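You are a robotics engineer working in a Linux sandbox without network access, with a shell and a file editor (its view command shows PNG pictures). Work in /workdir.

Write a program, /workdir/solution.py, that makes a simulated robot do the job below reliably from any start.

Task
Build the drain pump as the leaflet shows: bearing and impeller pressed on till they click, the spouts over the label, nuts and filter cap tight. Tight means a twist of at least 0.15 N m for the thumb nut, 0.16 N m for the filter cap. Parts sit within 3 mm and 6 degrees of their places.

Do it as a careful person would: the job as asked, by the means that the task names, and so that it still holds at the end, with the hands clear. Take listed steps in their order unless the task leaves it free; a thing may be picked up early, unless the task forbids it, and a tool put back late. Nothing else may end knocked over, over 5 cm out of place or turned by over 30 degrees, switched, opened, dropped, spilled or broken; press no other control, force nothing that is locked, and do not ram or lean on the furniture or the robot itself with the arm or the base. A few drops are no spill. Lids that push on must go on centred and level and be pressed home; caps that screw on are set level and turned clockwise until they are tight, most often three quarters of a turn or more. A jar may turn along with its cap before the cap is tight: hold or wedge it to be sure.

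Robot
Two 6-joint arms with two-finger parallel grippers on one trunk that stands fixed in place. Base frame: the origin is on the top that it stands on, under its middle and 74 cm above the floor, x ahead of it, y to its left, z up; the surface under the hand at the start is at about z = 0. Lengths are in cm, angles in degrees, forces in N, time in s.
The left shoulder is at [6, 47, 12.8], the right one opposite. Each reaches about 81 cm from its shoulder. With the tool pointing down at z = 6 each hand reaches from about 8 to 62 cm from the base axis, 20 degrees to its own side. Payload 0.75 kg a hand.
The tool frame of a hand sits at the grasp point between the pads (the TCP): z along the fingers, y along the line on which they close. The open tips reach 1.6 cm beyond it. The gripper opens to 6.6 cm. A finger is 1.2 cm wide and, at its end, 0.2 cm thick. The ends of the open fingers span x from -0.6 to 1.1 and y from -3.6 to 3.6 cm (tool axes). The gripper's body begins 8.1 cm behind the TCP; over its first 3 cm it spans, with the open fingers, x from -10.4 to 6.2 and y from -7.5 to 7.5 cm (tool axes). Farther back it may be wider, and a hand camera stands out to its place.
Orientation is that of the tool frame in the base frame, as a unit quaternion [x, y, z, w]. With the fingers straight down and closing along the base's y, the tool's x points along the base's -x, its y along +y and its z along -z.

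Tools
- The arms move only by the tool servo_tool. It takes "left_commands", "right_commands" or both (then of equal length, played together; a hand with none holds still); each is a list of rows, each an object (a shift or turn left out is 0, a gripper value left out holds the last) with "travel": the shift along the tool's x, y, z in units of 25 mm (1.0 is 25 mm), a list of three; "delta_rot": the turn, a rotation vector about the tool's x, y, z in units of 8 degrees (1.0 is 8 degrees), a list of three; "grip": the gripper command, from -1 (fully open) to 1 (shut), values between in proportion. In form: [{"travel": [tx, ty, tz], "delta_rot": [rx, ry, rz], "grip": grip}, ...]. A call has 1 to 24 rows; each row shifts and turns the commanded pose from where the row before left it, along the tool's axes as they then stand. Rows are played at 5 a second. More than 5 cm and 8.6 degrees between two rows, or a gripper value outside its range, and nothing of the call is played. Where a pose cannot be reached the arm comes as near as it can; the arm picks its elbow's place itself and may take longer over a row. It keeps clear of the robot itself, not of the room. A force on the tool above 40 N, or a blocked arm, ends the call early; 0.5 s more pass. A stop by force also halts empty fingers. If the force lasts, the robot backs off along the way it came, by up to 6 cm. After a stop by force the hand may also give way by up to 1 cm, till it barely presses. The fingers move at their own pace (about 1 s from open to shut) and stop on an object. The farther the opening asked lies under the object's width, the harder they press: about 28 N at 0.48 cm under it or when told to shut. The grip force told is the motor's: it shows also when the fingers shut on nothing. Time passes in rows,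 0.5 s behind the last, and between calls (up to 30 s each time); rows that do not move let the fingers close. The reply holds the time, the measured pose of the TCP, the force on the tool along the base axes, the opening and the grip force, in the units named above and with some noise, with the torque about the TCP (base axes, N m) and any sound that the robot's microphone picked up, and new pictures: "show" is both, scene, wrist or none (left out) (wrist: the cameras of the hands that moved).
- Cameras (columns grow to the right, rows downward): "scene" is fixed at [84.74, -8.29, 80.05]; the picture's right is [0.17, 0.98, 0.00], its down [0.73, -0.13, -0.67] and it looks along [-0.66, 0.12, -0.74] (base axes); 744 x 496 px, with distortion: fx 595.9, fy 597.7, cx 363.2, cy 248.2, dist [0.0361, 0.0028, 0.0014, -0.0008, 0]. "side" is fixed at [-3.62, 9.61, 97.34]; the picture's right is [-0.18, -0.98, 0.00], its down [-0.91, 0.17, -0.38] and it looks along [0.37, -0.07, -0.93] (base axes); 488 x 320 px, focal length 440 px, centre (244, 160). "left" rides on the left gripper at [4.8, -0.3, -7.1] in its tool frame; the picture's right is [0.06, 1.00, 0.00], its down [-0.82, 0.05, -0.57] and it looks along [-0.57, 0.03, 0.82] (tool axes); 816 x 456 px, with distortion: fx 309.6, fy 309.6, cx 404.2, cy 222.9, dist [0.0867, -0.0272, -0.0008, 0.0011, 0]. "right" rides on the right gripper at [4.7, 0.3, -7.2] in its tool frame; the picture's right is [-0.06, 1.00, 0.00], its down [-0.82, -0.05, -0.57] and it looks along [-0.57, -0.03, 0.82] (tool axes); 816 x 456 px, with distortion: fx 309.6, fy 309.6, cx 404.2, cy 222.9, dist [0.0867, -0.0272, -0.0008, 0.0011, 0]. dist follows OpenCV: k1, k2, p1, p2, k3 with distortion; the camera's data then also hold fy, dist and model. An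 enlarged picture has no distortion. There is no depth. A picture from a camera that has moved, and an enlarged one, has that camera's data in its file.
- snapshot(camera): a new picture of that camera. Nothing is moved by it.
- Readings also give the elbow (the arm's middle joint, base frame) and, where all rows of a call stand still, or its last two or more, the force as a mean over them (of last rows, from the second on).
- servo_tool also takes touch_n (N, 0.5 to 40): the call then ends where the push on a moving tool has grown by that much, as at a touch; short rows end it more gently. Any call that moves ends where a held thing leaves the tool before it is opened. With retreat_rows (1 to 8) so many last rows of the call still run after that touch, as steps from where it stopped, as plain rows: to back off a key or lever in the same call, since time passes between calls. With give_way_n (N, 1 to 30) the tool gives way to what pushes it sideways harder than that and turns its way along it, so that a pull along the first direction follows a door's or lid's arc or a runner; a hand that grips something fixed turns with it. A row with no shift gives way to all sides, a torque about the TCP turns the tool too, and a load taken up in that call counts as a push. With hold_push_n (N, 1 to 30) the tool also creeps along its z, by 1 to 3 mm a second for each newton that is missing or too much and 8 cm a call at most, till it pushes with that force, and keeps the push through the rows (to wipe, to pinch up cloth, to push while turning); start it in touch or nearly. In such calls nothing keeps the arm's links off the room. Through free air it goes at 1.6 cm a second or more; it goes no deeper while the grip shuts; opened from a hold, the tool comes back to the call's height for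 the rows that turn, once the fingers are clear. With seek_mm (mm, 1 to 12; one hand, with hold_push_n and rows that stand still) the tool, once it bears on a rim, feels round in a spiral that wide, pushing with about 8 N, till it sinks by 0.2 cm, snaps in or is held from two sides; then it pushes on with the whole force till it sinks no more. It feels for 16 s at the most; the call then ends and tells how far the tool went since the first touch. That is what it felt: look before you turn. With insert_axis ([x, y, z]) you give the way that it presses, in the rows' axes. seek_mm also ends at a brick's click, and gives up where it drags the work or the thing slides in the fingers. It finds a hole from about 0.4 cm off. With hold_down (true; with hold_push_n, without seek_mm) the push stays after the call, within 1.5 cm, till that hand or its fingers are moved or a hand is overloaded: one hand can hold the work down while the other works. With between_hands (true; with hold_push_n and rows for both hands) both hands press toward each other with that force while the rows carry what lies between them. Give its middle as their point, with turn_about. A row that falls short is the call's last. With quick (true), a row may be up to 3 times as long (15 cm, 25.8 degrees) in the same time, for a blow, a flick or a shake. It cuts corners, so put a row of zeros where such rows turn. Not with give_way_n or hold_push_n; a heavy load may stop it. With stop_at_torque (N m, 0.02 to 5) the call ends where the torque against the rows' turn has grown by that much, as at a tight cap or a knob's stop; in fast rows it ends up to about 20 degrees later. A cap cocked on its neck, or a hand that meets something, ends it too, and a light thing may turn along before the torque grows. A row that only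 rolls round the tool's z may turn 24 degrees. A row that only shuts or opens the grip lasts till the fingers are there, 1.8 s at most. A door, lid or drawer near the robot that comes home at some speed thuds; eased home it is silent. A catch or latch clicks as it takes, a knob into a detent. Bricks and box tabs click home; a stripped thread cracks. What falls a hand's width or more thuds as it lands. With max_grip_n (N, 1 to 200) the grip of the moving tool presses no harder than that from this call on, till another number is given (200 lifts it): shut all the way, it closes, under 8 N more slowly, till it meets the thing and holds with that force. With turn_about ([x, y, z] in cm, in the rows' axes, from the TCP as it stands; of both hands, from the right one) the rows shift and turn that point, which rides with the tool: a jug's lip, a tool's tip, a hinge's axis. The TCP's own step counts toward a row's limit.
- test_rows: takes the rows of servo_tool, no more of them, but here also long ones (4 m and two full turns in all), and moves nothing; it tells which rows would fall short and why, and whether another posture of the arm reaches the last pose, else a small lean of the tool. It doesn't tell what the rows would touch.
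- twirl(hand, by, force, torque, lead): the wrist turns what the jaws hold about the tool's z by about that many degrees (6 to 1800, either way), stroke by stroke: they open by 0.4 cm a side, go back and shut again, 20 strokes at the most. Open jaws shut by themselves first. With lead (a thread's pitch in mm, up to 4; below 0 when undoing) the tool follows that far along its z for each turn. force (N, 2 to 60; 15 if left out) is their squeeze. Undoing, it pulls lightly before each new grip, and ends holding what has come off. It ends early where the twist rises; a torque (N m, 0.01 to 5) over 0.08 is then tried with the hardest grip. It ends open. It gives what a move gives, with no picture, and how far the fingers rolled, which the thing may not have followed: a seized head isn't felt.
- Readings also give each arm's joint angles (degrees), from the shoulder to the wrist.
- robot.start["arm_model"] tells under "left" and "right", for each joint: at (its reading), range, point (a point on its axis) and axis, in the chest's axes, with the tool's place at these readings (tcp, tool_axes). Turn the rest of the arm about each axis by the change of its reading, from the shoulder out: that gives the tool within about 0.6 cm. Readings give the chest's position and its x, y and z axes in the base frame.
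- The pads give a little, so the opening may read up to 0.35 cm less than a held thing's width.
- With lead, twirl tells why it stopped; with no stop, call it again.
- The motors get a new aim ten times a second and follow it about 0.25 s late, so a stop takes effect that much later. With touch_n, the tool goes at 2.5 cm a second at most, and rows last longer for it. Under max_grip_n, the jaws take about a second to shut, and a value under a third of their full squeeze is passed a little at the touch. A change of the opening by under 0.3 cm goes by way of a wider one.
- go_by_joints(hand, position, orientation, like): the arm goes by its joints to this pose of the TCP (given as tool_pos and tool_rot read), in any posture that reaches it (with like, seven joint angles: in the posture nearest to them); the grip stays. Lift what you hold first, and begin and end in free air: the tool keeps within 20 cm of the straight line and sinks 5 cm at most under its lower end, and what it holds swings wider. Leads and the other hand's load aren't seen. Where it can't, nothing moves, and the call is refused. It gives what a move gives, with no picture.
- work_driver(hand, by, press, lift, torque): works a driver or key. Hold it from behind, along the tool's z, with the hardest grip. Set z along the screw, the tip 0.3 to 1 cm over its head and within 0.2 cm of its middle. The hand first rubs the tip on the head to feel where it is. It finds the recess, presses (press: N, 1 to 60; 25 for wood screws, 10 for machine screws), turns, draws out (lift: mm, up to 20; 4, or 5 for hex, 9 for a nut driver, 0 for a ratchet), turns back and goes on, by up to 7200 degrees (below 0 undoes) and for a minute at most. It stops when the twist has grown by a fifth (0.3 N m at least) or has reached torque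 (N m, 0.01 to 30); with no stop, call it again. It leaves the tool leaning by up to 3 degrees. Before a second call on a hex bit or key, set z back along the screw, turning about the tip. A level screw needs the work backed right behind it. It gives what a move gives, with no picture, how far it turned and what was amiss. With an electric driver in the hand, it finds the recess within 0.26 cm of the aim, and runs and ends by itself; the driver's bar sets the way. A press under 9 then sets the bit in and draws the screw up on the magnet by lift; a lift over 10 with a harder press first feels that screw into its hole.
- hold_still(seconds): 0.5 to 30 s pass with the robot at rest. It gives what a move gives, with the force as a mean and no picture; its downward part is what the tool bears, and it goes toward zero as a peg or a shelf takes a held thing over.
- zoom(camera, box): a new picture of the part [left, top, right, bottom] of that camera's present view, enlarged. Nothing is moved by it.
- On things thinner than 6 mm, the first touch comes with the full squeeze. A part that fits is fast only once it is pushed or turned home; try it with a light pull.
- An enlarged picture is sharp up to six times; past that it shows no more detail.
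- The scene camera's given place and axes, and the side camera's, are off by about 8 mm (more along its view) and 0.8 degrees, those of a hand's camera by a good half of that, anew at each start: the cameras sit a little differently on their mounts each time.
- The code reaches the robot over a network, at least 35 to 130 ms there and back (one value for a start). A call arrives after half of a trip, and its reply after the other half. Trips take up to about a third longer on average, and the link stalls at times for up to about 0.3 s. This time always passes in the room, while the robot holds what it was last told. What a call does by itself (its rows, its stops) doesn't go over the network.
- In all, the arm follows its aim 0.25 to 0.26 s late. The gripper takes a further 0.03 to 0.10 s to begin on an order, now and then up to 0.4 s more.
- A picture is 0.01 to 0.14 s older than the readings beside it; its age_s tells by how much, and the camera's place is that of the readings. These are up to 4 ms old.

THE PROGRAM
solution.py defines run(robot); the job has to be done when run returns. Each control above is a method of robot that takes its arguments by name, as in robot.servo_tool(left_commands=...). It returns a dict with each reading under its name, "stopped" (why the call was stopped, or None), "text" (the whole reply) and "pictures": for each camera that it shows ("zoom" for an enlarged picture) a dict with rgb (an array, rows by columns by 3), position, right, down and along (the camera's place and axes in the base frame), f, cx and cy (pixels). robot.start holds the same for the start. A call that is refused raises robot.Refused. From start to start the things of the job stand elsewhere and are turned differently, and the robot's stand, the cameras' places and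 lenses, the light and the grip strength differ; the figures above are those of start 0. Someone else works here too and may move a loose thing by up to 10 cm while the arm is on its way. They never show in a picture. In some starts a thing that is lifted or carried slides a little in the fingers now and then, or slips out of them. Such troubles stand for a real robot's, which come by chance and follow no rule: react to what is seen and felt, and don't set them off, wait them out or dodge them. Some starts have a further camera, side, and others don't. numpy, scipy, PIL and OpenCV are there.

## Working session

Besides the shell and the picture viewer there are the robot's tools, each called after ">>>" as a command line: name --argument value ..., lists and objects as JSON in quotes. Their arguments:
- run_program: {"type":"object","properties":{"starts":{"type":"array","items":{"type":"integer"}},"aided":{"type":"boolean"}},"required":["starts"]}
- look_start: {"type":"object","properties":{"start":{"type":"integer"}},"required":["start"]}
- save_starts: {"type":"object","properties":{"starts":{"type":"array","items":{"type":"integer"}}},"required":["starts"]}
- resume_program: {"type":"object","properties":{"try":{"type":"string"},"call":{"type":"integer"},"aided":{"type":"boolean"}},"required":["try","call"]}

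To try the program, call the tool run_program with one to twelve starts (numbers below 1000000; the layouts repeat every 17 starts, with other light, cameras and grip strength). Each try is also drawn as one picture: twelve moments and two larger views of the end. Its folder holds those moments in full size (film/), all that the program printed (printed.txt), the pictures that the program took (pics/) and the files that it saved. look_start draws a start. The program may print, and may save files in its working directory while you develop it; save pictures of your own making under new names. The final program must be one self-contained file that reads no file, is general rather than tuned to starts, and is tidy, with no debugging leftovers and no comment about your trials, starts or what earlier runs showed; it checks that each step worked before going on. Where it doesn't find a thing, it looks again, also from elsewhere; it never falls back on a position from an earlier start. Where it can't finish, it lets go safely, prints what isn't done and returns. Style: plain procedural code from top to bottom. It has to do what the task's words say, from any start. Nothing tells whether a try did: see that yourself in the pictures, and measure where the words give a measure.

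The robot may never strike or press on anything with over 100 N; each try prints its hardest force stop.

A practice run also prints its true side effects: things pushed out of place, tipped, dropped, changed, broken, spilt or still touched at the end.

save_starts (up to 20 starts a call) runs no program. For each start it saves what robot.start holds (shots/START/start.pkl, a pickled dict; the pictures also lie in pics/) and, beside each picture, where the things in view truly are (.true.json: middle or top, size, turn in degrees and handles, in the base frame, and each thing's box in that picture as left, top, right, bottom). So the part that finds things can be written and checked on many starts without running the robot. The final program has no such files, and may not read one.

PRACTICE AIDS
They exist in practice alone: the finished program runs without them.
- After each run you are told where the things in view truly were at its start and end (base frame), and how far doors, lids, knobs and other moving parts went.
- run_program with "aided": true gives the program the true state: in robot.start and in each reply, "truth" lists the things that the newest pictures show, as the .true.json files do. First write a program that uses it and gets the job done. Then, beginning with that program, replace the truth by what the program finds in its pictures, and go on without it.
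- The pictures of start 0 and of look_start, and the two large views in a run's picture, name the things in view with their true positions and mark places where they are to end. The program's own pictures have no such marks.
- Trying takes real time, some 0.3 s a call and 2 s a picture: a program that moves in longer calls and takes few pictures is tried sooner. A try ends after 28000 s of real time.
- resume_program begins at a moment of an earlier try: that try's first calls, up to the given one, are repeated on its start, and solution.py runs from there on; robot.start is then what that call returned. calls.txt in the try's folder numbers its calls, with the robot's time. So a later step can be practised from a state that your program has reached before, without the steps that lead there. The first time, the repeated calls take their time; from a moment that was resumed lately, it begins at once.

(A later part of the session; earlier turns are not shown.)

```bash
cd /workdir && cat src/g_room.py src/h_find.py
```

```text
# ---------------------------------------------------------------- keeping clear of things

TRUNK = np.array([apply(turn('z', angle), (np.interp(z, (6, 8, 11, 13), (5.2, 4.0, 4.0, 2.7)), 0, z))
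                  for angle in range(-90, 91, 15) for z in range(0, 46, 2)])
NOTHING = np.zeros((0, 3))
LEAFLET_FOOT, LEAFLET_FACE = np.array([48.0, 0.0, BOARD_TOP]), unit([-1, 0, 0.73])
HAND_BODY = [box((2, 6.8), (-2, 2), (-10, -5.8)), box((-4, 3.2), (-8, 8), (-10.8, -7.4)),
             box((-11, -3), (-2.8, 2.8), (-14.2, -8.6)), box((-4.6, 4.6), (-4.6, 4.6), (-25, -10))]


def hand_blocks(gap, model=None, hold=None):
    """Convex blocks round the hand and the part that it holds, in the tool frame."""
    blocks = HAND_BODY + [block(finger_corners(gap, side, 0) + finger_corners(gap, side, 6.3)) for side in (-1, 1)]
    blocks.append(box((-2.9, 2.4), (-gap / 2 - 3.2, gap / 2 + 3.2), (-8, -4.5)))
    if model is not None:
        blocks.append(box(*np.c_[model['points'].min(axis=0), model['points'].max(axis=0)], hold))
    return blocks


def obstacles(job, spared=None):
    """Points on all resting parts but the spared one."""
    return np.vstack([NOTHING] + [points_of(part) for part in resting_parts(job) if part is not spared])


def clearance(blocks, pose, points):
    """About how far the blocks stay from the points, the trunk and the leaflet."""
    points = np.vstack([TRUNK, points])
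    local = apply(inverse(pose), points[np.linalg.norm(points - pose[:3, 3], axis=1) < 28])
    corners = apply(pose, np.vstack([piece['corners'] for piece in blocks]))
    return min(((corners - LEAFLET_FOOT) @ LEAFLET_FACE).min() + 1.0,
               *((local @ piece['planes'][:, :3].T + piece['planes'][:, 3]).max(axis=1).min(initial=9) for piece in blocks))


def lowest(blocks, pose):
    return apply(pose, np.vstack([piece['corners'] for piece in blocks]))[:, 2].min()


def strain(arm, pose, blocks=HAND_BODY, points=NOTHING, floor=BOARD_TOP):
    """How awkward a pose of the tool is; infinite where it can't be taken."""
    if not reaches(arm, pose) or lowest(blocks, pose) < floor - 0.25:
        return np.inf
    room, joints = clearance(blocks, pose, points), solve_joints(arm, pose)
    if room < 0.05:
        return np.inf
    return (1 / min(room + 0.3, 2.0) + (joints[5] / 150) ** 2 + (joints[3] / 70) ** 2 + (max(45 - joints[2], 0) / 15) ** 2
            + (max(30 - joints[4], 0) / 15) ** 2)


def within_reach(arm, pose):
    """The pose drawn toward the middle of the arm's range until the arm reaches it."""
    outward = (pose[:3, 3] - arm['shoulder']) * (1, 1, 0)
    for length in np.arange(0, 16, 0.5) * np.sign(38 - np.linalg.norm(outward)):
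        if reaches(arm, shift(*unit(outward) * length) @ pose):
            return shift(*unit(outward) * length) @ pose
    return pose


def lift_needed(blocks, pose, points, margin):
    """How far the blocks must be raised from a pose to pass over the points with a margin."""
    local, lift = apply(inverse(pose), points[np.linalg.norm(points - pose[:3, 3], axis=1) < 28]), -np.inf
    for piece in blocks:
        normals, offsets = piece['planes'][:, :3], piece['planes'][:, 3]
        rate = normals @ pose[2, :3] + 1e-9
        crossing = (margin - local @ normals.T - offsets) / rate
        enter, leave = crossing[:, rate < 0].max(axis=1), crossing[:, rate > 0].min(axis=1)
        lift = (-enter[enter < leave]).max(initial=lift)
    return lift


def still_holds(arm):
    """Whether a part is in the fingers; one that has left them counts as lost, and the hand rises clear of it."""
    if arm['held'] and reading(arm, 'finger_gap') < 0.15:
        lose(arm['held'], tool_pose(arm)[:3, 3])
        arm['held'] = None
        move(arm, within_reach(arm, shift(z=5) @ tool_pose(arm)), pace=1.5, rest=1)
    return bool(arm['held'])


def travel(arm, goal, pace=3.0, **options):
    """Goes to a pose in an arc that is as high as the things on the way call for; a held part is carried low."""
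    start, goal, joints, points = tool_pose(arm), within_reach(arm, goal), joints_of(arm), obstacles(arm['job'])
    blocks = hand_blocks(max(reading(arm, 'finger_gap'), options.get('gap', 0)), arm['held'] and arm['held']['model'], arm['hold'])
    fine, coarse = ([start] + [chain(arm, angles)[0] for angles in path_through(arm, [goal], step, joints)] for step in (1.0, pace))
    floor, lower_end = BOARD_TOP + (2.0 if arm['held'] else 5.0), min(start[2, 3], goal[2, 3])
    tops = np.array([start[:3, 3], goal[:3, 3]] + [
        pose[:3, 3] + UP * max(lift_needed(blocks, pose, points, 1.4), floor - lowest(blocks, pose)) for pose in fine])
    arc = []
    for pose in coarse:
        heights = tops[:, 2] - 0.6 * np.maximum(np.linalg.norm(tops[:, :2] - pose[:2, 3], axis=1) - pace, 0)
        arc.append(within_reach(arm, shift(z=heights.max(initial=lower_end if arm['held'] else pose[2, 3]) - pose[2, 3]) @ pose))
    path = path_through(arm, arc[:1], pace, joints) if arc[0][2, 3] > start[2, 3] + 0.3 else []
    path += [solve_joints(arm, pose) for pose in arc[1:]]
    path += path_through(arm, [goal], pace, path[-1]) if arc[-1][2, 3] > goal[2, 3] + 0.1 else []
    drive(arm, path, rest=1, **options)
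    still_holds(arm)


def park(arm):
    """Takes the hand to its own side, clear of the work and of the other hand."""
    for _ in range(2):
        if abs(tool_pose(arm)[1, 3]) < 38 or tool_pose(arm)[2, 3] < 15:
            travel(arm, shift(32, np.copysign(44, arm['shoulder'][1]), 22) @ DOWN, pace=4.5)


def make_way(arm):
    for other in arm['job']['arms']:
        if other is not arm:
            park(other)


# ---------------------------------------------------------------- finding the parts

KIT = ('motor', 'housing', 'cap', 'ring', 'filter', 'impeller', 'bearing', 'collar', 'rotor', 'nut', 'nut', 'nut')
SURE = dict.fromkeys(KIT, 0.55) | {'motor': 0.45, 'housing': 0.5, 'filter': 0.48, 'impeller': 0.48, 'nut': 0.62}


def stances(kind, place, tipped):
    """The poses in which a part may rest at a place: standing, or else leaning on something or fallen over."""
    spins = [turn('z', spin) for spin in range(0, SYMMETRY[kind] or 1, 6 if SYMMETRY[kind] == 360 else 15)]
    if not tipped:
        return [shift(*place) @ shift(z=0.4 * (kind == 'ring')) @ spin for spin in spins]
    if SYMMETRY[kind] == 360:
        return [shift(*place) @ turn('y', -9) @ spin for spin in spins]
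    turns = [turn('z', way) @ turn('y', angle) for angle, step in ((20, 45), (40, 30), (62, 24), (90, 20), (180, 360))
             for way in range(0, 360, step)]
    poses = [lean @ spin @ shift(*-middle_of(MODELS[kind])) for lean in turns for spin in spins[::3]]
    return [shift(*place) @ shift(z=-apply(pose, MODELS[kind]['points'])[:, 2].min()) @ pose for pose in poses]


def girth(part):
    return np.hypot(*part['model']['points'][:, :2].T).mean()


def vacant(part, pose):
    """Whether a part could rest at a pose: within the work area, and neither in nor under another part."""
    middle = apply(pose, middle_of(part['model']))
    for other in resting_parts(part['job']):
        place, above = apply(inverse(pose_of(other)), [middle, middle + 50 * UP])
        near = np.linalg.norm(place - middle_of(other['model'])) < 0.9 * (girth(part) + girth(other))
        if other is not part and (near and other['kind'] != 'motor' or hides(other['model'], above, place[None])[0]):
            return False
    return -5 < middle[0] < 54


def missing(job, kinds=KIT):
    return [part for part in job['parts'] if part['kind'] in kinds and part['mark'] is None and part['seat'] is None]


def adopt_leads(job):
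    """Takes each missing part, for the time being, to be at the best lead that there is for its kind."""
    for part in missing(job):
        leads = job['leads'].get(part['kind'], [])
        while leads and not located(part):
            pose, doubt = leads.pop(0)
            if vacant(part, pose):
                suspect(part, pose, doubt)


def recognise(job, views, slack, doubt, tippings):
    """Gathers leads to the missing parts within slack (cm) of the places that the (view, place) pairs show."""
    for kind in dict.fromkeys(part['kind'] for part in missing(job)):
        parts, fits, leads = missing(job, [kind]), [], []
        for view, place in views:
            for tipped in tippings[:1] if kind == 'collar' else tippings:
                covariance = spread(5, 0.5, 10, 10) if tipped else spread(5, 0.3, 2, 5)
                found = matches(parts[0]['model'], stances(kind, place, tipped), covariance, view, slack, (), 3 + 3 * tipped, 0.08)
                fits += [fit | {'view': view} for fit in found if fit['score'] > SURE[kind] - 0.1 and fit['count'] > 100
                         and has_colour(kind, fit['pose'], view) and vacant(parts[0], fit['pose'])]
            if kind != 'nut' and any(fit['score'] > 0.65 for fit in fits):
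                break
        for fit in sorted(fits, key=lambda fit: -fit['score']):
            if all(distance(fit['pose'], pose) > 3 * girth(parts[0]) for pose, _ in leads):
                trace('lead ' + kind, fit['view'], [(parts[0]['model'], fit['pose'])], fit)  # DEV
                leads.append((fit['pose'], doubt))
        job['leads'][kind] = leads[:len(parts) + 2]
        adopt_leads(job)


def board_place(x, y):
    """A place on the board, or between its height and the table's where the board may already have ended."""
    return np.array([x, y, BOARD_TOP if x > BOARD_EDGE else 0.6])


def patch_round(place, half, heights=(-1, 6)):
    return place + [(x, y, z) for x in (-half, 0, half) for y in (-half, 0, half) for z in heights]


def share_seen(arm, tool, points):
    """The share of the points that the hand's camera has in plain view from a pose of the tool."""
    lens = hand_lens(arm, tool)
    eye, middle = lens['pose'][:3, 3], shift(*points.mean(axis=0))
    screens = [(finger_screen(reading(arm, 'finger_gap') if arm['held'] else 6.6), tool)]
    screens += [(arm['held']['model'], tool @ arm['hold'])] if arm['held'] else []
    screens += [(part['model'], pose_of(part)) for part in resting_parts(arm['job'])
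                if SYMMETRY[part['kind']] >= 180 and 2.5 < distance(pose_of(part), middle) < 14]
    seen = in_view(lens, points, 8) & (unit(eye - points)[:, 2] > 0.55)
    for screen, place in screens:
        seen &= ~hides(screen, apply(inverse(place), eye), apply(inverse(place), points))
    return seen.mean()


def visit(job, points, arm=None):
    """Takes a hand to a new vantage from which its camera shows the points; gives that arm."""
    middle = points.mean(axis=0)
    arm = arm or min(job['arms'], key=lambda arm: np.linalg.norm(middle - arm['shoulder']) + 12 * bool(arm['held'])
                     + 0.2 * np.linalg.norm(middle - tool_pose(arm)[:3, 3]))
    make_way(arm)
    blocks, others, start = hand_blocks(6.6, arm['held'] and arm['held']['model'], arm['hold']), obstacles(job), tool_pose(arm)
    poses = [shift(*middle[:2], 17 + 0.3 * middle[2]) @ turn('z', way) @ shift(x=-back) @ DOWN
             for way in range(0, 360, 20) for back in (12, 7)]
    costs = [strain(arm, pose, blocks, others) + distance(pose, start) / 80 + 2 * (distance(pose, start) < 6) for pose in poses]
    best = min(np.argsort(costs)[:12], key=lambda k: costs[k] - 4 * share_seen(arm, poses[k], points))
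    if costs[best] < np.inf:
        travel(arm, poses[best], **{} if arm['held'] else {'gap': 6.6})
    return arm


def follow_up(job):
    """Looks closely, from another side, at each part whose place isn't sure yet, and forgets those that aren't there."""
    while part := next((part for part in resting_parts(job) if not part['checked'] and part['kind'] != 'collar'), None):
        arm = visit(job, points_of(part))
        for other in resting_parts(job):
            if other['seat'] is None and share_seen(arm, tool_pose(arm), points_of(other)) > (0.4 if other is part else 0.85):
                other['checked'] |= look(arm, other, SURE[other['kind']]) and vacant(other, pose_of(other))
        if not part['checked']:
            lose(part, pose_of(part)[:3, 3])
            adopt_leads(job)
    job['leads'] = {}


def scan_scene(job):
    """Looks for the missing parts in enlarged pictures of the fixed camera."""
    places = [board_place(x, y) for y in (0, -20, 20, -40, 40) for x in (38, 18)]
    recognise(job, [(make_view(zoom_on(job, 'scene', job['scene'], patch_round(place, 10), 2)), place) for place in places],
              12, 1.0, [False])
    follow_up(job)


def scan_places(job, places):
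    """Looks for the missing parts with a hand's camera, at the first place and at all others in view; gives the rest."""
    arm = visit(job, patch_round(places[0], 5, [1]))
    shown = [k == 0 or share_seen(arm, tool_pose(arm), patch_round(place, 5, [1])) > 0.85 for k, place in enumerate(places)]
    views = [(close_up(arm, patch_round(place, 5), 1.5), place) for place, show in zip(places, shown) if show]
    for view, place in views: trace('cell %d %d %d' % tuple(place), view, [])  # DEV
    recognise(job, views, 6.5, 0.4, [False, True])
    follow_up(job)
    return [place for place, show in zip(places, shown) if not show]


def sweep(job, hint):
    """Searches for the missing parts from a place outward, until all are found or every place has been seen."""
    places = [board_place(x, y) for x in (13, 23, 33, 43) for y in range(-45, 46, 10)] + [board_place(*hint)]
    if located(job['motor']) and np.linalg.norm(pose_of(job['motor'])[:2, 3] - hint) < 9:
        places.append(apply(pose_of(job['motor']), (0, 0, 8.1 if job['motor']['model'] is HOUSED_MOTOR else 4.6)))
    places.sort(key=lambda place: np.linalg.norm(place[:2] - hint))
    for visits in range(len(places)):
        if visits == 2 and missing(job, GRIPS):
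            scan_scene(job)
        if places and missing(job, GRIPS):
            places = scan_places(job, places)


def find(job, wanted):
    """Makes sure of the parts' places, searching for any that was just lost and for the wanted ones."""
    follow_up(job)
    if job['hint'] is not None:
        sweep(job, job['hint'])
    for hint in ((33, 8), (18, -8)):
        if not all(map(located, wanted)):
            sweep(job, np.array(hint))
    job['hint'] = None
    for part in wanted:
        if not located(part):
            raise RuntimeError(f"the {part['kind']} is nowhere to be seen")
```

```bash
cd /workdir && cat src/i_hand.py
```

```text
# ---------------------------------------------------------------- picking parts up and putting them down

ANY_TURN = range(0, 360, 15)


def make_grip(height, depth, width, opening, turns=ANY_TURN):
    """The fingers meet a part at a height on its axis, where it is so wide, and reach past that by depth."""
    return {'height': height, 'depth': depth, 'width': width, 'opening': opening, 'turns': turns}


GRIPS = {'motor': make_grip(5.1, 0.35, 5.4, 6.6, range(30, 360, 60)),
         'rotor': make_grip(5.6, 0.4, 0.6, 2.5),
         'bearing': make_grip(0.8, 0.3, 2.75, 4.2),
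         'impeller': make_grip(1.0, 0.4, 1.55, 3.2, range(45, 360, 90)),
         'ring': make_grip(0.25, 0.3, 6.2, 6.6),
         'housing': make_grip(6.5, 0.5, 5.0, 6.6, [side + extra for side in (90, 270) for extra in range(-30, 31, 15)]),
         'nut': make_grip(1.0, 0.35, 2.18, 3.8),
         'filter': make_grip(4.5, 0.4, 0.48, 2.5, (0, 180)),
         'cap': make_grip(1.8, 0.5, 5.8, 6.6)}
SIDE_GRIPS = {'rotor': make_grip(2.6, 0.6, 1.9, 3.6),
              'impeller': make_grip(0.3, 0.4, 3.4, 5.0),
              'housing': make_grip(7.0, 0.4, 5.0, 6.6),
              'filter': make_grip(2.7, 0.8, 3.8, 5.6, range(0, 360, 10))}
# The tilts at which a part is put down: standing if the hand can do that, or else on its side or on its head.
RESTING_TILTS = (0, 12, -12, 22, -22, 90, -90, 100, -100, 180)


def grasp_pose(grip, spin, lean):
    """The tool's pose in the part's frame."""
    return shift(z=grip['height']) @ turn('z', spin) @ DOWN @ turn('y', lean) @ shift(-TIP[0], 0, grip['depth'] - TIP[2])


def grasps(part, leans, grip):
    """The ways to take a part as (strain, arm, grip, pose of the tool on the part), the easiest first."""
    job, options = part['job'], []
    points, blocks = obstacles(job, part), hand_blocks(grip['opening'])
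    floor = points_of(part)[:, 2].min()
    for lean in leans:
        for spin in grip['turns']:
            grasp = grasp_pose(grip, spin, lean)
            pose = pose_of(part) @ grasp
            if tilt(pose) > 125 and abs(pose[2, 1]) < 0.35:
                repeats = sum(distance(pose, other) < 2 and np.linalg.norm(step_between(pose, other)[3:]) < 0.45 for other in job['tried'])
                extra = (lean / 30) ** 2 + ((180 - tilt(pose)) / 30) ** 2 + 4 * abs(pose[2, 1]) + 2 * repeats
                options += [(strain(arm, pose, blocks, points, floor) + extra, arm, grip, grasp) for arm in job['arms']
                            if reaches(arm, shift(z=2.5) @ pose) and strain(arm, pose @ shift(z=-2.5), blocks, points) < np.inf]
    return sorted((option for option in options if option[0] < np.inf), key=lambda option: option[0])


def height_over(arm, pose):
    return tool_pose(arm)[2, 3] - pose[2, 3]


def line_up(arm, point, mouth):
    """Brings a point of the tool just over where it is at the mouth, a pose of the tool; gives that place."""
    move(arm, shift(z=0.6) @ mouth, pace=1.2, rest=1)
    settle(arm, shift(z=0.6) @ mouth)
    trim(arm, point, apply(mouth, point), 0.07)
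    tell(arm, 'trimmed %s' % apply(mouth, point))  # DEV
    return apply(mouth, point)


def thread_in(arm, point, mouth, goal):
    """Goes through a narrow place, the mouth, toward the goal (both poses of the tool)."""
    height = line_up(arm, point, mouth)[2]
    path = [lowered(arm, joints_of(arm), point, height + rise) for rise in (0.2, -0.1, -0.3)]
    drive(arm, path + path_through(arm, [goal], 0.5, path[-1]), rest=1)


def sink(arm, point, height, **options):
    """Lowers a point of the tool to a height by the shoulder alone, so that it doesn't skid if it meets something."""
    joints = joints_of(arm)
    start = apply(chain(arm, joints)[0], point)[2]
    heights = np.linspace(start, height, int(abs(start - height) / 0.4) + 2)[1:]
    drive(arm, [lowered(arm, joints, point, height) for height in heights], rest=1, **options)


def descend(arm, goal):
    """Goes straight to a pose and corrects what the joints' friction leaves over, unless something is in the way."""
    move(arm, goal, pace=1.0, rest=1)
    if height_over(arm, goal) < 0.6:
        settle(arm, goal, 0.2, 2)


def back_off(arm, length):
    move(arm, within_reach(arm, tool_pose(arm) @ shift(z=-length)), pace=1.2, rest=1)


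def pick_up(part, arm, grip, grasp):
    """Takes a part and lifts it; tells whether it is in the fingers."""
    make_way(arm)
    planned = pose_of(part) @ grasp
    part['job']['tried'].append(planned)
    travel(arm, planned @ shift(z=-4.5), gap=grip['opening'])
    if not look(arm, part) and not look_afresh(arm, part, [2.0]):
        return False
    goal = pose_of(part) @ grasp
    if distance(goal, planned) > 1.5 or np.linalg.norm(step_between(planned, goal)[3:]) > 0.2:
        return False
    if grip['opening'] - grip['width'] < 1:
        top = min(part['model']['points'][:, 2].max() - grip['height'], 1.0) + grip['depth']
        thread_in(arm, TIP, goal @ shift(z=-top), goal)
    else:
        move(arm, goal @ shift(z=-2), pace=1.5)
        descend(arm, goal)
    tell(arm, 'down %s' % apply(goal, TIP)); truth(arm['job'], part['kind'])  # DEV
    if height_over(arm, goal) > 0.8 or not max(grip['width'] - 0.45, 0.15) < set_gap(arm, 0) < grip['width'] + 0.25:
        tell(arm, 'MISSED')  # DEV
        set_gap(arm, grip['opening'])
        back_off(arm, 4)
        suspect(part, pose_of(part))
        return False
    tell(arm, 'shut')  # DEV
    arm['held'], arm['hold'] = part, inverse(tool_pose(arm)) @ pose_of(part)
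    arm['hold'][1, 3] -= apply(arm['hold'], (0, 0, grip['height']))[1]
    move(arm, within_reach(arm, shift(z=2.4) @ tool_pose(arm)), pace=1.5, rest=1)
    return still_holds(arm)


def let_go(arm, length=3.5):
    """Opens the fingers while easing off any push, and draws them back."""
    drive(arm, [joints_of(arm)], gap=reading(arm, 'finger_gap') + 0.9, rest=2)
    arm['held'] = None
    back_off(arm, length)


def set_down_pose(arm, part, hold, spots, angles):
    """The tool's pose that best puts a held part on one of the spots, tilted by the first of the angles that allows it."""
    points, blocks = obstacles(arm['job'], part), hand_blocks(GRIPS[part['kind']]['opening'])
    for angle in (angle for angle in angles if tilt(inverse(hold) @ turn('y', angle)) > 115):
        for spot in spots[:3] + spots[3:60:6]:
            poses = []
            for spin in [0] if part['kind'] == 'motor' else range(0, 360, 20):
                pose = spot @ turn('z', spin) @ inverse(hold) @ turn('y', angle)
                poses.append(shift(z=BOARD_TOP - apply(pose @ hold, part['model']['points'])[:, 2].min()) @ pose)
            costs = [strain(arm, pose, blocks, points) + strain(arm, shift(z=3) @ pose, blocks, points) for pose in poses]
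            if min(costs) < np.inf:
                return poses[int(np.argmin(costs))]
    return None


def set_down(arm, spots):
    """Puts the held part down on one of the spots."""
    part = arm['held']
    look_at_held(arm)
    goal = set_down_pose(arm, part, arm['hold'], spots, RESTING_TILTS)
    if goal is None:
        goal = tool_pose(arm)
    travel(arm, shift(z=2.2) @ goal)
    if not still_holds(arm):
        return
    look_at_held(arm)
    bottom = apply(goal @ arm['hold'], part['model']['points'])[:, 2].min()
    goal = shift(z=BOARD_TOP - bottom - 0.1) @ goal
    move(arm, goal, pace=0.8, rest=1)
    if height_over(arm, goal) > 0.3:
        move(arm, goal, rest=1)
    tell(arm, 'set down')  # DEV
    pose = tool_pose(arm) @ arm['hold']
    let_go(arm, 4.5)
    suspect(part, swung(shift(z=BOARD_TOP - pose[2, 3]) @ pose, pose[:3, 2], UP) if tilt(pose) < 45 else pose)


def free_spots(part, site):
    """Places on the board where a part is clear of the others and of the pump's site, the best first."""
    job, radius = part['job'], np.hypot(*part['model']['points'][:, :2].T).max()
    points, options = np.vstack([obstacles(job, part), job['rack']]), []
    for spot in (shift(x, y, BOARD_TOP) for x in np.arange(22.5, 41, 2.5) for y in np.arange(-37.5, 38, 2.5)):
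        room = min(np.linalg.norm(points[:, :2] - spot[:2, 3], axis=1).min(), distance(spot, site) - 11) - radius
        reach = min(np.linalg.norm(spot[:2, 3] - arm['shoulder'][:2]) for arm in job['arms'])
        if room > 1.5 and reach < 52:
            options.append((8 / min(room, 7) + distance(spot, pose_of(part)) / 25, spot))
    return [spot for _, spot in sorted(options, key=lambda option: option[0])]


def relocate(part, spots):
    """Takes a part in whatever way there is and puts it on one of the spots, as nearly upright as it can."""
    kind, fallen = part['kind'], tilt(pose_of(part)) > 45
    grips = [GRIPS[kind], SIDE_GRIPS.get(kind, GRIPS[kind])][::-1 if fallen else 1]
    leans = (0, -10, 10) if SYMMETRY[kind] == 360 and not fallen else range(-180, 180, 10)
    options = grasps(part, leans, grips[0]) or grasps(part, leans, grips[1])
    for angle in RESTING_TILTS:
        for _, arm, grip, grasp in options[:16]:
            if set_down_pose(arm, part, inverse(grasp), spots, [angle]) is not None:
                log('RELOCATE', part['kind'], arm['name'], _, 'lean', 180 - tilt(grasp), 'tool tilt', 180 - tilt(pose_of(part) @ grasp), 'to', angle)  # DEV
                if pick_up(part, arm, grip, grasp):
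                    set_down(arm, spots)
                return
    raise RuntimeError(f'there is no way to take the {kind}')
```

```bash
cd /workdir && cat src/j_fit.py src/k_main.py src/trace.py
```

```text
# ---------------------------------------------------------------- fitting parts to the pump

# The height of each part over the motor's foot where it first meets the pump, and where it comes to rest.
HEIGHTS = {'rotor': (4.59, 0.6), 'bearing': (6.8, 4.25), 'impeller': (6.8, 5.5), 'ring': (5.4, 4.59),
           'housing': (6.2, 4.56), 'nut': (9.3, 8.62), 'filter': (12.15, 8.05), 'cap': (12.15, 11.8)}
CLICKING = ('bearing', 'impeller')


def fitting_turn(arm, kind, site, hold):
    """The strain and the turn about the site's axis with which the arm best fits a part that it holds so."""
    entry, seat = HEIGHTS[kind]
    place = pose_of(arm['job']['motor']) @ site
    points, blocks = obstacles(arm['job']), hand_blocks(min(GRIPS[kind]['width'] + 0.8, 6.6))
    options = []
    for spin in [0] if kind == 'housing' else ANY_TURN:
        low, high = (place @ shift(z=height) @ turn('z', spin) @ inverse(hold) for height in (seat + 0.35, entry + 1.2))
        options.append((strain(arm, low, blocks, points) if reaches(arm, high) else np.inf, spin))
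    return min(options)


def clicked(job):
    return job['heard'].count('snap') > job['heard'].count('pop')


def press_home(arm, point, seat, clicks):
    """Pushes down toward a pose of the tool, ever harder while the click that is due isn't heard."""
    if height_over(arm, seat) > 0.3:
        move(arm, shift(z=-height_over(arm, seat)) @ tool_pose(arm), pace=0.6, rest=1)
    for beyond in (0.5, 0.6, 0.6) if clicks else (0.45,):
        if clicked(arm['job']) or reading(arm, 'force')[2] > 24 or height_over(arm, seat) < -0.35:
            break
        sink(arm, point, apply(tool_pose(arm), point)[2] - np.clip(height_over(arm, seat), 0, 0.4) - beyond)
        tell(arm, 'pressed %.2f' % height_over(arm, seat))  # DEV


def insert(arm, site):
    """Lowers the held part onto its site and presses it home; tells whether it went in."""
    job, kind = arm['job'], arm['held']['kind']
    motor, (entry, seat), misses = job['motor'], HEIGHTS[kind], 0
    for _ in range(11):
        find(job, [motor])
        cost, spin = fitting_turn(arm, kind, site, arm['hold'])
        if cost == np.inf or not arm['held']:
            return False
        make_way(arm)
        travel(arm, pose_of(motor) @ site @ shift(z=entry + 2) @ turn('z', spin) @ inverse(arm['hold']))
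        if not arm['held']:
            return False
        before, hold = pose_of(motor), arm['hold']
        look_at_held(arm)
        if not look_afresh(arm, motor) or distance(pose_of(motor), before) > 1 or tilt(inverse(hold) @ arm['hold']) > 12:
            continue
        aside = apply(turn('z', 137.5 * misses), (0.075 * np.sqrt(max(misses - 1, 0)), 0, 0))
        mouth = shift(*aside) @ pose_of(motor) @ site @ shift(z=entry) @ turn('z', spin) @ inverse(arm['hold'])
        point = arm['hold'][:3, 3]
        height = line_up(arm, point, mouth)[2]
        for depth in (-0.1, min(entry - seat + 0.1, 0.75)):
            sink(arm, point, height - depth)
            tell(arm, '%s %.2f' % ('neared' if depth < 0 else 'entered', height_over(arm, mouth)))  # DEV
        truth(job, kind, 'motor')  # DEV
        if kind not in ('cap', 'bearing') and height_over(arm, mouth) > -0.4 and still_holds(arm):
            servo(arm, [{}] * 3, seek_mm=4, hold_push_n=5)
            arm['lag'] = np.zeros(6)
            tell(arm, 'sought %.2f' % height_over(arm, mouth))  # DEV
        if not still_holds(arm):
            return False
        if kind == 'cap' or height_over(arm, mouth) < -0.4:
            press_home(arm, point, shift(z=seat - entry) @ mouth, kind in CLICKING)
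            return True
        misses += 1
        move(arm, shift(z=1.5) @ tool_pose(arm), pace=1, rest=1)
    return False


def tamp(arm, part):
    """Presses a part on the shaft home with the fingertips."""
    top = pose_of(part) @ shift(z=part['model']['points'][:, 2].max())
    goal = shift(*top[:3, 3] - apply(tool_pose(arm), TIP)) @ tool_pose(arm)
    travel(arm, shift(z=3) @ goal, gap=GRIPS[part['kind']]['width'] - 1.3)
    thread_in(arm, TIP, shift(z=0.6) @ goal, goal)
    press_home(arm, TIP, goal, True)
    back_off(arm, 3.5)


def misfit(arm, part):
    """How a part sits on the pump, as its pose in its seat's frame; None if it can't be seen there."""
    job = arm['job']
    for attempt in range(2):
        if attempt:
            find(job, [job['motor']])
            visit(job, points_of(part), arm)
        if look_afresh(arm, job['motor']) and (pose := look_at_fitted(arm, part)) is not None:
            return pose
    return None


def sits_right(kind, pose):
    return (np.hypot(*pose[:2, 3]) < 0.28 and pose[2, 3] < 0.28 and tilt(pose) < (3 if kind in ('ring', 'housing', 'cap') else 6)
            and (kind != 'housing' or abs(heading(pose[:3, 0])) < 4))


def leave_fitted(arm, part, site):
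    """Lets go of a part on its seat, if it hasn't left the fingers there already; tells whether it sits right."""
    job, kind = arm['job'], part['kind']
    part['seat'], part['checked'] = site @ shift(z=HEIGHTS[kind][1]), True
    felt_home = bool(arm['held']) and (inverse(pose_of(part)) @ tool_pose(arm) @ arm['hold'])[2, 3] < 0.35
    if arm['held']:
        let_go(arm)
    pose = misfit(arm, part)
    for _ in range(2):
        on_shaft = felt_home if pose is None else np.hypot(*pose[:2, 3]) < 0.35 and tilt(pose) < 15
        if kind in CLICKING and on_shaft and not clicked(job):
            tamp(arm, part)
            pose = misfit(arm, part)
    log('MISFIT', kind, 'felt', felt_home, 'seen', None if pose is None else (pose[:3, 3], round(tilt(pose), 1))); truth(job, kind, 'motor')  # DEV
    if pose is None and not (clicked(job) if kind in CLICKING else felt_home):
        lose(part, tool_pose(arm)[:3, 3] if not located(part) else pose_of(part)[:3, 3])
    elif pose is not None and not sits_right(kind, pose):
        move_mark(part, pose_of(part) @ pose, 0.3)
    return part['seat'] is not None


def stands(part):
    """Whether a loose part stands level on the board; the tilt of a small one is measured less well."""
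    return tilt(pose_of(part)) < min(10, 15 / girth(part)) and pose_of(part)[2, 3] < BOARD_TOP + 2


def plan_fit(job, kind, sites):
    """The easiest way to take a part of this kind straight to one of the sites, as (part, arm, grip, grasp, site)."""
    options = []
    for part in resting_parts(job):
        if part['kind'] == kind and part['seat'] is None and stands(part):
            options += [(cost + fitting_turn(arm, kind, site, inverse(grasp))[0], part, arm, grip, grasp, site)
                        for cost, arm, grip, grasp in grasps(part, [0], GRIPS[kind])[:12 if kind == 'housing' else 3]
                        for site in sites]
    best = min(options, key=lambda option: option[0], default=[np.inf])
    return best[1:] if best[0] < np.inf else None


def fit_part(job, kind, sites):
    """Puts a part of this kind on one of the sites of the pump; gives the part and the site."""
    motor = job['motor']
    for _ in range(14):
        part = max((part for part in job['parts'] if part['kind'] == kind and part['seat'] is None), key=located)
        find(job, [motor, part])
        plan = plan_fit(job, kind, sites)
        if plan is None:
            relocate(part, free_spots(part, pose_of(motor)))
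            continue
        part, arm, grip, grasp, site = plan
        log('FIT', kind, arm['name'])  # DEV
        if not pick_up(part, arm, grip, grasp):
            continue
        job['heard'], place = [], pose_of(motor) @ site
        if not insert(arm, site) and still_holds(arm):
            set_down(arm, free_spots(part, place))
        elif (arm['held'] or distance(tool_pose(arm), place) < 2) and leave_fitted(arm, part, site):
            return part, site
    raise RuntimeError(f"the {kind} won't go on")


# ---------------------------------------------------------------- screwing the nuts and the cap down

# The fingertips' height over the motor's foot, a stroke's angle, the opening between strokes, the thread's pitch,
# and the part's height and twist (N m) when it is tight.
THREADS = {'nut': {'tips': 9.0, 'stroke': 90, 'opening': 2.8, 'pitch': 0.1, 'tight': 8.02, 'twist': 0.15},
           'cap': {'tips': 12.6, 'stroke': 200, 'opening': 6.6, 'pitch': 0.3, 'tight': 10.9, 'twist': 0.16}}
SNUG_TWIST = 0.11


def rolls(angle, step=23.5, gap=None):
    count = int(np.ceil(abs(angle) / step))
    rows = [{'delta_rot': [0, 0, angle / count / 8]} for _ in range(count)]
    return rows if gap is None else [rows[0] | {'grip': grip_for(gap)}] + rows[1:]


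def slide(offset):
    return [{'travel': (np.asarray(offset) / 2.5).tolist()}]


def screwing_pose(job, kind, site):
    """The arm that best turns a nut or the cap, and its tool's pose in the motor's frame in the middle of a stroke."""
    thread, options = THREADS[kind], []
    for arm in job['arms']:
        for spin in (90, 270) if kind == 'nut' else ANY_TURN:
            middle = site @ shift(z=thread['tips'] + TIP[2]) @ turn('z', spin) @ DOWN @ shift(x=-TIP[0] / 2)
            ends = [pose_of(job['motor']) @ middle @ shift(z=-2.5) @ turn('z', share * thread['stroke']) for share in (-0.5, 0, 0.5)]
            cost = sum(strain(arm, pose) for pose in ends) + distance(tool_pose(arm), ends[0]) / 10
            options.append((cost, arm, middle))
    cost, arm, middle = min(options, key=lambda option: option[0])
    if cost == np.inf:
        raise RuntimeError(f'no hand can turn the {kind}')
    return arm, middle


def is_tight(thread, twists):
    """Whether the twists felt have passed the one asked for by more than their noise explains."""
    return np.maximum(np.subtract(twists, thread['twist'] + 0.03), 0).sum() > 0.1


def pressed_stroke(arm, thread, lead_in, press, idle, twists):
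    """Turns on in short steps while pressing the pump down, and adds their twists to the list; tells whether the grip held."""
    rows, turned, twist = lead_in + [{'grip': 1}, {}] + slide((0, 0, press)), 0, 0.0
    while turned < (64 if twist < SNUG_TWIST else 84):
        angle = 16 if twist < SNUG_TWIST else 6
        if servo(arm, rows + rolls(angle, 8))['stopped'] or reading(arm, 'finger_gap') < thread['opening'] - 1.3:
            return False
        rows, turned, twist = [], turned + angle, reading(arm, 'wrist_torque')[2] - idle
        twists.append(twist)
        tell(arm, 'step %.2f' % twist)  # DEV
        if is_tight(thread, twists):
            return True
    servo(arm, slide((0, 0, -press)) + [{}] + rolls(-turned, gap=thread['opening']))
    return True


def quick_stroke(thread, press):
    """The rows that turn a loose part on by one stroke and take the open fingers back."""
    forth = rolls(thread['stroke'], gap=0)
    return forth[:2] + slide((0, 0, press)) + forth[2:] + slide((0, 0, -press)) + rolls(-thread['stroke'], gap=thread['opening'])


def screw_down(arm, part, middle, rise):
    """Turns a nut or the cap that is rise too high clockwise, in strokes about a pose of the tool; tells whether it came tight."""
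    thread, motor = THREADS[part['kind']], arm['job']['motor']
    travel(arm, shift(z=2.5) @ middle, gap=thread['opening'] + 1)
    thread_in(arm, TIP, shift(z=1.3 if part['kind'] == 'nut' else 2.1) @ middle, middle)
    tell(arm, 'straddle %s' % apply(middle, TIP))  # DEV
    if height_over(arm, middle) > 0.9:
        return False
    slacken(arm)
    servo(arm, slide((0, 0, height_over(arm, middle))) + rolls(-thread['stroke'] / 2, gap=thread['opening']))
    loose, idle, twists, pressed, snug = 360 * rise / thread['pitch'], [], [], 0, 0
    while pressed < 12 and not is_tight(thread, twists):
        idle.append(-reading(arm, 'wrist_torque')[2])
        if pressed:
            move_mark(motor, shift(*(apply(tool_pose(arm), TIP / 2) - pose_of(part)[:3, 3])[:2]) @ pose_of(motor), 0.3)
        seen, height = look_at_fitted(arm, part, 0.3), height_over(arm, middle)
        if seen is None:
            return False
        offset = np.r_[(inverse(tool_pose(arm)) @ pose_of(part) @ seen)[:2, 3] - TIP[:2] / 2, 0]
        tell(arm, 'offset %s %.2f' % (offset, height)); watch_truth(arm, part['kind'], 'motor')  # DEV
        if max(*np.abs(offset), abs(height)) > 0.9:
            return False
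        stroke = quick_stroke(thread, 0.55 - np.clip(height, -0.5, 0.3))
        strokes = int(min(loose // thread['stroke'], 23 // len(stroke))) if pressed and not snug else 0
        if strokes > 0:
            loose -= strokes * thread['stroke']
            if servo(arm, slide(0.6 * offset) + stroke * strokes, stop_at_torque=0.05)['stopped']:
                return False
        else:
            press = min(1.0 + 0.15 * snug, 1.6) - np.clip(height, -0.5, 0.3)
            if not pressed_stroke(arm, thread, slide(0.6 * offset), press, np.median(idle), twists):
                return False
            loose, pressed, snug = loose - 64, pressed + 1, (snug + 1) * (twists[-1] > SNUG_TWIST)
    return is_tight(thread, twists)


def fasten(job, part, site):
    """Screws a nut or the cap that rests on its thread down until it is tight and seen to be home."""
    kind = part['kind']
    part['seat'], rise = site @ shift(z=THREADS[kind]['tight']), HEIGHTS[kind][1] - THREADS[kind]['tight']
    for _ in range(7):
        find(job, [job['motor']])
        arm, middle = screwing_pose(job, kind, site)
        make_way(arm)
        tight = screw_down(arm, part, pose_of(job['motor']) @ middle, rise)
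        let_go(arm, 4)
        pose = misfit(arm, part)
        log('FASTENED', kind, tight, None if pose is None else (pose[:3, 3], round(tilt(pose), 1))); watch_truth(arm, kind, 'motor')  # DEV
        if tight and (pose is None or sits_right(kind, pose)):
            return
        rise = 0.0 if pose is None else pose[2, 3] - 0.06
    raise RuntimeError(f"the {kind} won't come tight")


# ---------------------------------------------------------------- the job

def start_job(robot):
    job = {'robot': robot, 'readings': dict(robot.start), 'heard': [], 'scene': make_lens(robot.start['pictures']['scene']),
           'marks': [], 'sightings': [], 'leads': {}, 'hint': np.array([13.0, 0.0]), 'tried': [], 'rack': NOTHING}
    job['parts'] = [{'job': job, 'kind': kind, 'model': MODELS[kind], 'mark': None, 'seat': None, 'checked': False} for kind in KIT]
    job['motor'], job['arms'] = job['parts'][0], [make_arm(job, name) for name in ('left', 'right')]
    adjust(job)
    return job


def survey(job):
    """Finds the parts, and calibrates the arms on their own fingers and on the parts."""
    for arm in job['arms']:
        move(arm, shift(36, np.copysign(40, arm['shoulder'][1]), 19) @ turn('y', 20) @ DOWN, pace=4.5, rest=1)
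        calibrate_fingers(arm)
    scan_scene(job)
    find(job, [])
    for part in resting_parts(job):
        if part['kind'] == 'ring':
            job['rack'] = apply(pose_of(part), 1.4 * part['model']['points'])


def workable(job, pose, spare):
    """Whether both arms reach over the motor and its posts at a pose, with so much room to spare."""
    places = [(pose, 20.0)] + [(pose @ post, 14.0) for post in POSTS]
    return tilt(pose) < 2 and all(place[0, 3] > 18 + spare / 2 and reaches(arm, shift(*place[:2, 3], height + spare) @ DOWN)
                                  for arm in job['arms'] for place, height in places)


def in_the_way(job, site):
    """The parts that are too near the motor's foot plate at a site."""
    plate = MODELS['motor']['solids'][0]['planes']
    plate = plate[np.abs(plate[:, 2]) < 0.5]
    return [part for part in resting_parts(job) if part is not job['motor'] and part['seat'] is None
            and (apply(inverse(site), points_of(part)) @ plate[:, :3].T + plate[:, 3]).max(axis=1).min()
            < (0.9 if part['kind'] == 'collar' else 2.0)]


def place_motor(job):
    """Stands the motor level where both arms reach it, after clearing that site."""
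    motor = job['motor']
    sites = [shift(x, y, BOARD_TOP) @ turn('z', spin) for x in (23, 24.5, 26) for y in (-1.5, 0, 1.5) for spin in ANY_TURN]
    sites = [site for site in sites if workable(job, site, 2.0)]
    for _ in range(14):
        find(job, [motor])
        if workable(job, pose_of(motor), 0.0):
            return
        ways = grasps(motor, (0, -10, 10), GRIPS['motor'])[:6]
        costs = [sum(9 if part['kind'] in ('collar', 'ring') else 1 for part in in_the_way(job, site))
                 + distance(site, shift(23.5)) / 5 + np.linalg.norm(step_between(pose_of(motor), site)[3:]) / 8
                 + 20 * all(strain(arm, site @ grasp) == np.inf for _, arm, _, grasp in ways) for site in sites]
        site = sites[int(np.argmin(costs))]
        blockers = [part for part in in_the_way(job, site) if part['kind'] != 'collar']
        log('SITE', site[:2, 3], heading(site[:3, 0]), len(sites), [part['kind'] for part in blockers])  # DEV
        if blockers:
            relocate(blockers[0], free_spots(blockers[0], site))
        else:
            relocate(motor, [site])


def withdraw(job):
    """Puts down what the hands still hold and takes them clear."""
    for arm in sorted(job['arms'], key=lambda arm: not arm['held']):
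        if still_holds(arm):
            set_down(arm, free_spots(arm['held'], shift()))
        park(arm)


def run(robot):
    job = start_job(robot)
    steps = ['motor', 'rotor', 'bearing', 'impeller', 'ring', 'housing', 'nut', 'nut', 'nut', 'filter', 'cap']
    posts = list(POSTS)
    steps, posts = job.get('extra', (steps, posts))  # DEV
    try:
        survey(job)
        while steps:
            checkpoint(job, steps[0], steps, posts)  # DEV
            if steps[0] == 'motor':
                place_motor(job)
            else:
                part, site = fit_part(job, steps[0], posts if steps[0] == 'nut' else [shift()])
                posts = [post for post in posts if post is not site]
                if steps[0] == 'housing':
                    job['motor']['model'] = HOUSED_MOTOR
                    job['parts'] = [other for other in job['parts'] if other['seat'] is None]
                if steps[0] in THREADS:
                    fasten(job, part, site)
            steps.pop(0)
    except (RuntimeError, robot.Refused) as trouble:
        print(f"Stopped because {trouble}. Not done: {', '.join(steps)}.")
    withdraw(job)
    finish(job, steps)  # DEV
# ---- dev only
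import pickle, os, time as _time
np.set_printoptions(precision=2, suppress=True, linewidth=220)
_T = {'n': 0, 'job': None, 'calls': 0, 't0': _time.time()}
_NAMES = {'pump motor': 'motor', 'magnet rotor': 'rotor', 'brass bearing': 'bearing', 'impeller': 'impeller', 'seal ring': 'ring', 'pump housing': 'housing', 'thumb nut': 'nut', 'fluff filter': 'filter', 'filter cap': 'cap'}
_DEG = np.array([1, 1, 1, 57.3, 57.3, 57.3])
def truth_pose(t):
    n = _NAMES[t['name']]
    return shift(t['centre'][0], t['centre'][1], max(t['foot_top_z'][0], 0.5)) @ turn('z', t['yaw']) @ shift(y={'motor': -1.1, 'housing': 0.1}.get(n, 0))
def log(*a):
    with open('log.txt', 'a') as f: print('[%d %.0fs]' % (_T['calls'], _T['job']['readings'].get('time_s', 0) if _T['job'] else 0), *[('%.2f' % x if isinstance(x, float) else x) for x in a], file=f)
def trace(name, view, items, fit=None, expected=None):
    _T['n'] += 1
    text = '%03d %s' % (_T['n'], name)
    if fit: text += ' s=%.2f n=%d' % (fit['score'], fit['count'])
    log(' #' + text, *((fit['pose'][:3, 3], 'tilt %.1f' % tilt(fit['pose'])) if fit else ()), *(('d', step_between(expected, fit['pose']) * _DEG) if expected is not None else ()))
    os.makedirs('tr', exist_ok=True)
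    pts = []
    for k, (m, p) in enumerate(items):
        pts.append(project(view, apply(p, visible_edges(m, p, view, view['screens'])[0])))
    ok, jpg = cv2.imencode('.jpg', view['image'].astype('uint8'), [cv2.IMWRITE_JPEG_QUALITY, 96, cv2.IMWRITE_JPEG_SAMPLING_FACTOR, cv2.IMWRITE_JPEG_SAMPLING_FACTOR_444])
    with open('trace.pkl', 'ab') as f:
        pickle.dump({'n': _T['n'], 'text': text, 'name': name, 'jpg': jpg, 'pts': pts, 'poses': [p for m, p in items], 'expected': expected, 'fit': fit,
                     'gap': _T.get('gap'), 'view': {k: v for k, v in view.items() if k not in ('image', 'fields', 'screens', 'arm', 'colours')}}, f)
_call0, _hand_view0 = call, hand_view
def hand_view(arm, picture):
    _T['gap'] = reading(arm, 'finger_gap')
    return _hand_view0(arm, picture)
def call(job, tool, **a):
    _T['job'] = job; _T['calls'] += 1
    r = _call0(job, tool, **a)
    extra = [l for l in r['text'].split('\n') if not l.startswith(('left_', 'right_', 'time_s', 'chest', 'left joints', 'right joints', 'stops so far')) and 'times; it has' not in l and l != r['stopped']]
    if extra or r['stopped']: log('   !', tool, r['stopped'], extra)
    return r
def tell(arm, text=''):
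    p = tool_pose(arm); h = p @ arm['hold'] if arm['held'] else p @ shift(*TIP) @ DOWN
    log('  ', text, arm['name'], h[:3, 3], 'axis', h[:2, 2] * 57.3, 'gap', reading(arm, 'finger_gap'), 'gf', reading(arm, 'gripper_force'), 'F', reading(arm, 'force'), 'T', reading(arm, 'wrist_torque'), 'q', joints_of(arm).round(1))
def truth(job, *kinds):
    for t in job['readings'].get('truth', []):
        if _NAMES.get(t['name']) in kinds: log('   TRUTH', t['name'], t['centre'], t['yaw'], t['tilt'], t['foot_top_z'])
def checkpoint(job, name, *extra):
    robot = job.pop('robot'); job['readings'].pop('pictures', 0); job['extra'] = extra
    with open('ck_%s_%d.pkl' % (name, _T['calls']), 'wb') as f: pickle.dump((job, _T['calls'], _T['n']), f)
    job['robot'] = robot
    log('CHECKPOINT', name, 'real %.0f cpu %.0f' % (_time.time() - _T['t0'], _time.process_time()))
def watch(job, name, place, *kinds):
    for cam in ('scene',):
        pic = job['scene'] if 'scene' in job else job.setdefault('scene', {k: v for k, v in make_view(job['robot'].start['pictures'][cam]).items() if k != 'image'})
        x, y = project(pic, np.asarray(place)); x = np.clip(x, 63, pic['size'][0] - 63); y = np.clip(y, 43, pic['size'][1] - 43)
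        trace(name, make_view(call(job, 'zoom', camera=cam, box=[int(x - 62), int(y - 42), int(x + 62), int(y + 42)])['pictures']['zoom']), [])
    truth(job, *kinds)
def restore(robot, path):
    job, _T['calls'], _T['n'] = pickle.load(open(path, 'rb'))
    job['robot'] = robot; _T['job'] = job
    return job
def watch_truth(arm, *kinds):
    if 'truth' in arm['job']['readings']:
        call(arm['job'], 'snapshot', camera=arm['name']); p = tool_pose(arm)[:3, 3]
        log('   TRUTH', *[(t['name'][-5:], t['centre'], t['yaw']) for t in arm['job']['readings']['truth'] if _NAMES.get(t['name']) in kinds and np.linalg.norm((t['centre'] - p)[:2]) < (10 if 'motor' in t['name'] else 4)])
def finish(job, steps):
    log('FINISH', steps, 'real %.0f cpu %.0f' % (_time.time() - _T['t0'], _time.process_time()))
_lose0, _visit0 = lose, visit
def lose(part, place): log('LOSE', part['kind'], place); _lose0(part, place)
def visit(job, points, arm=None):
    arm = _visit0(job, points, arm); log('VISIT', arm['name'], points.mean(axis=0), tool_pose(arm)[:3, 3]); return arm
cv2.setNumThreads(1)
```

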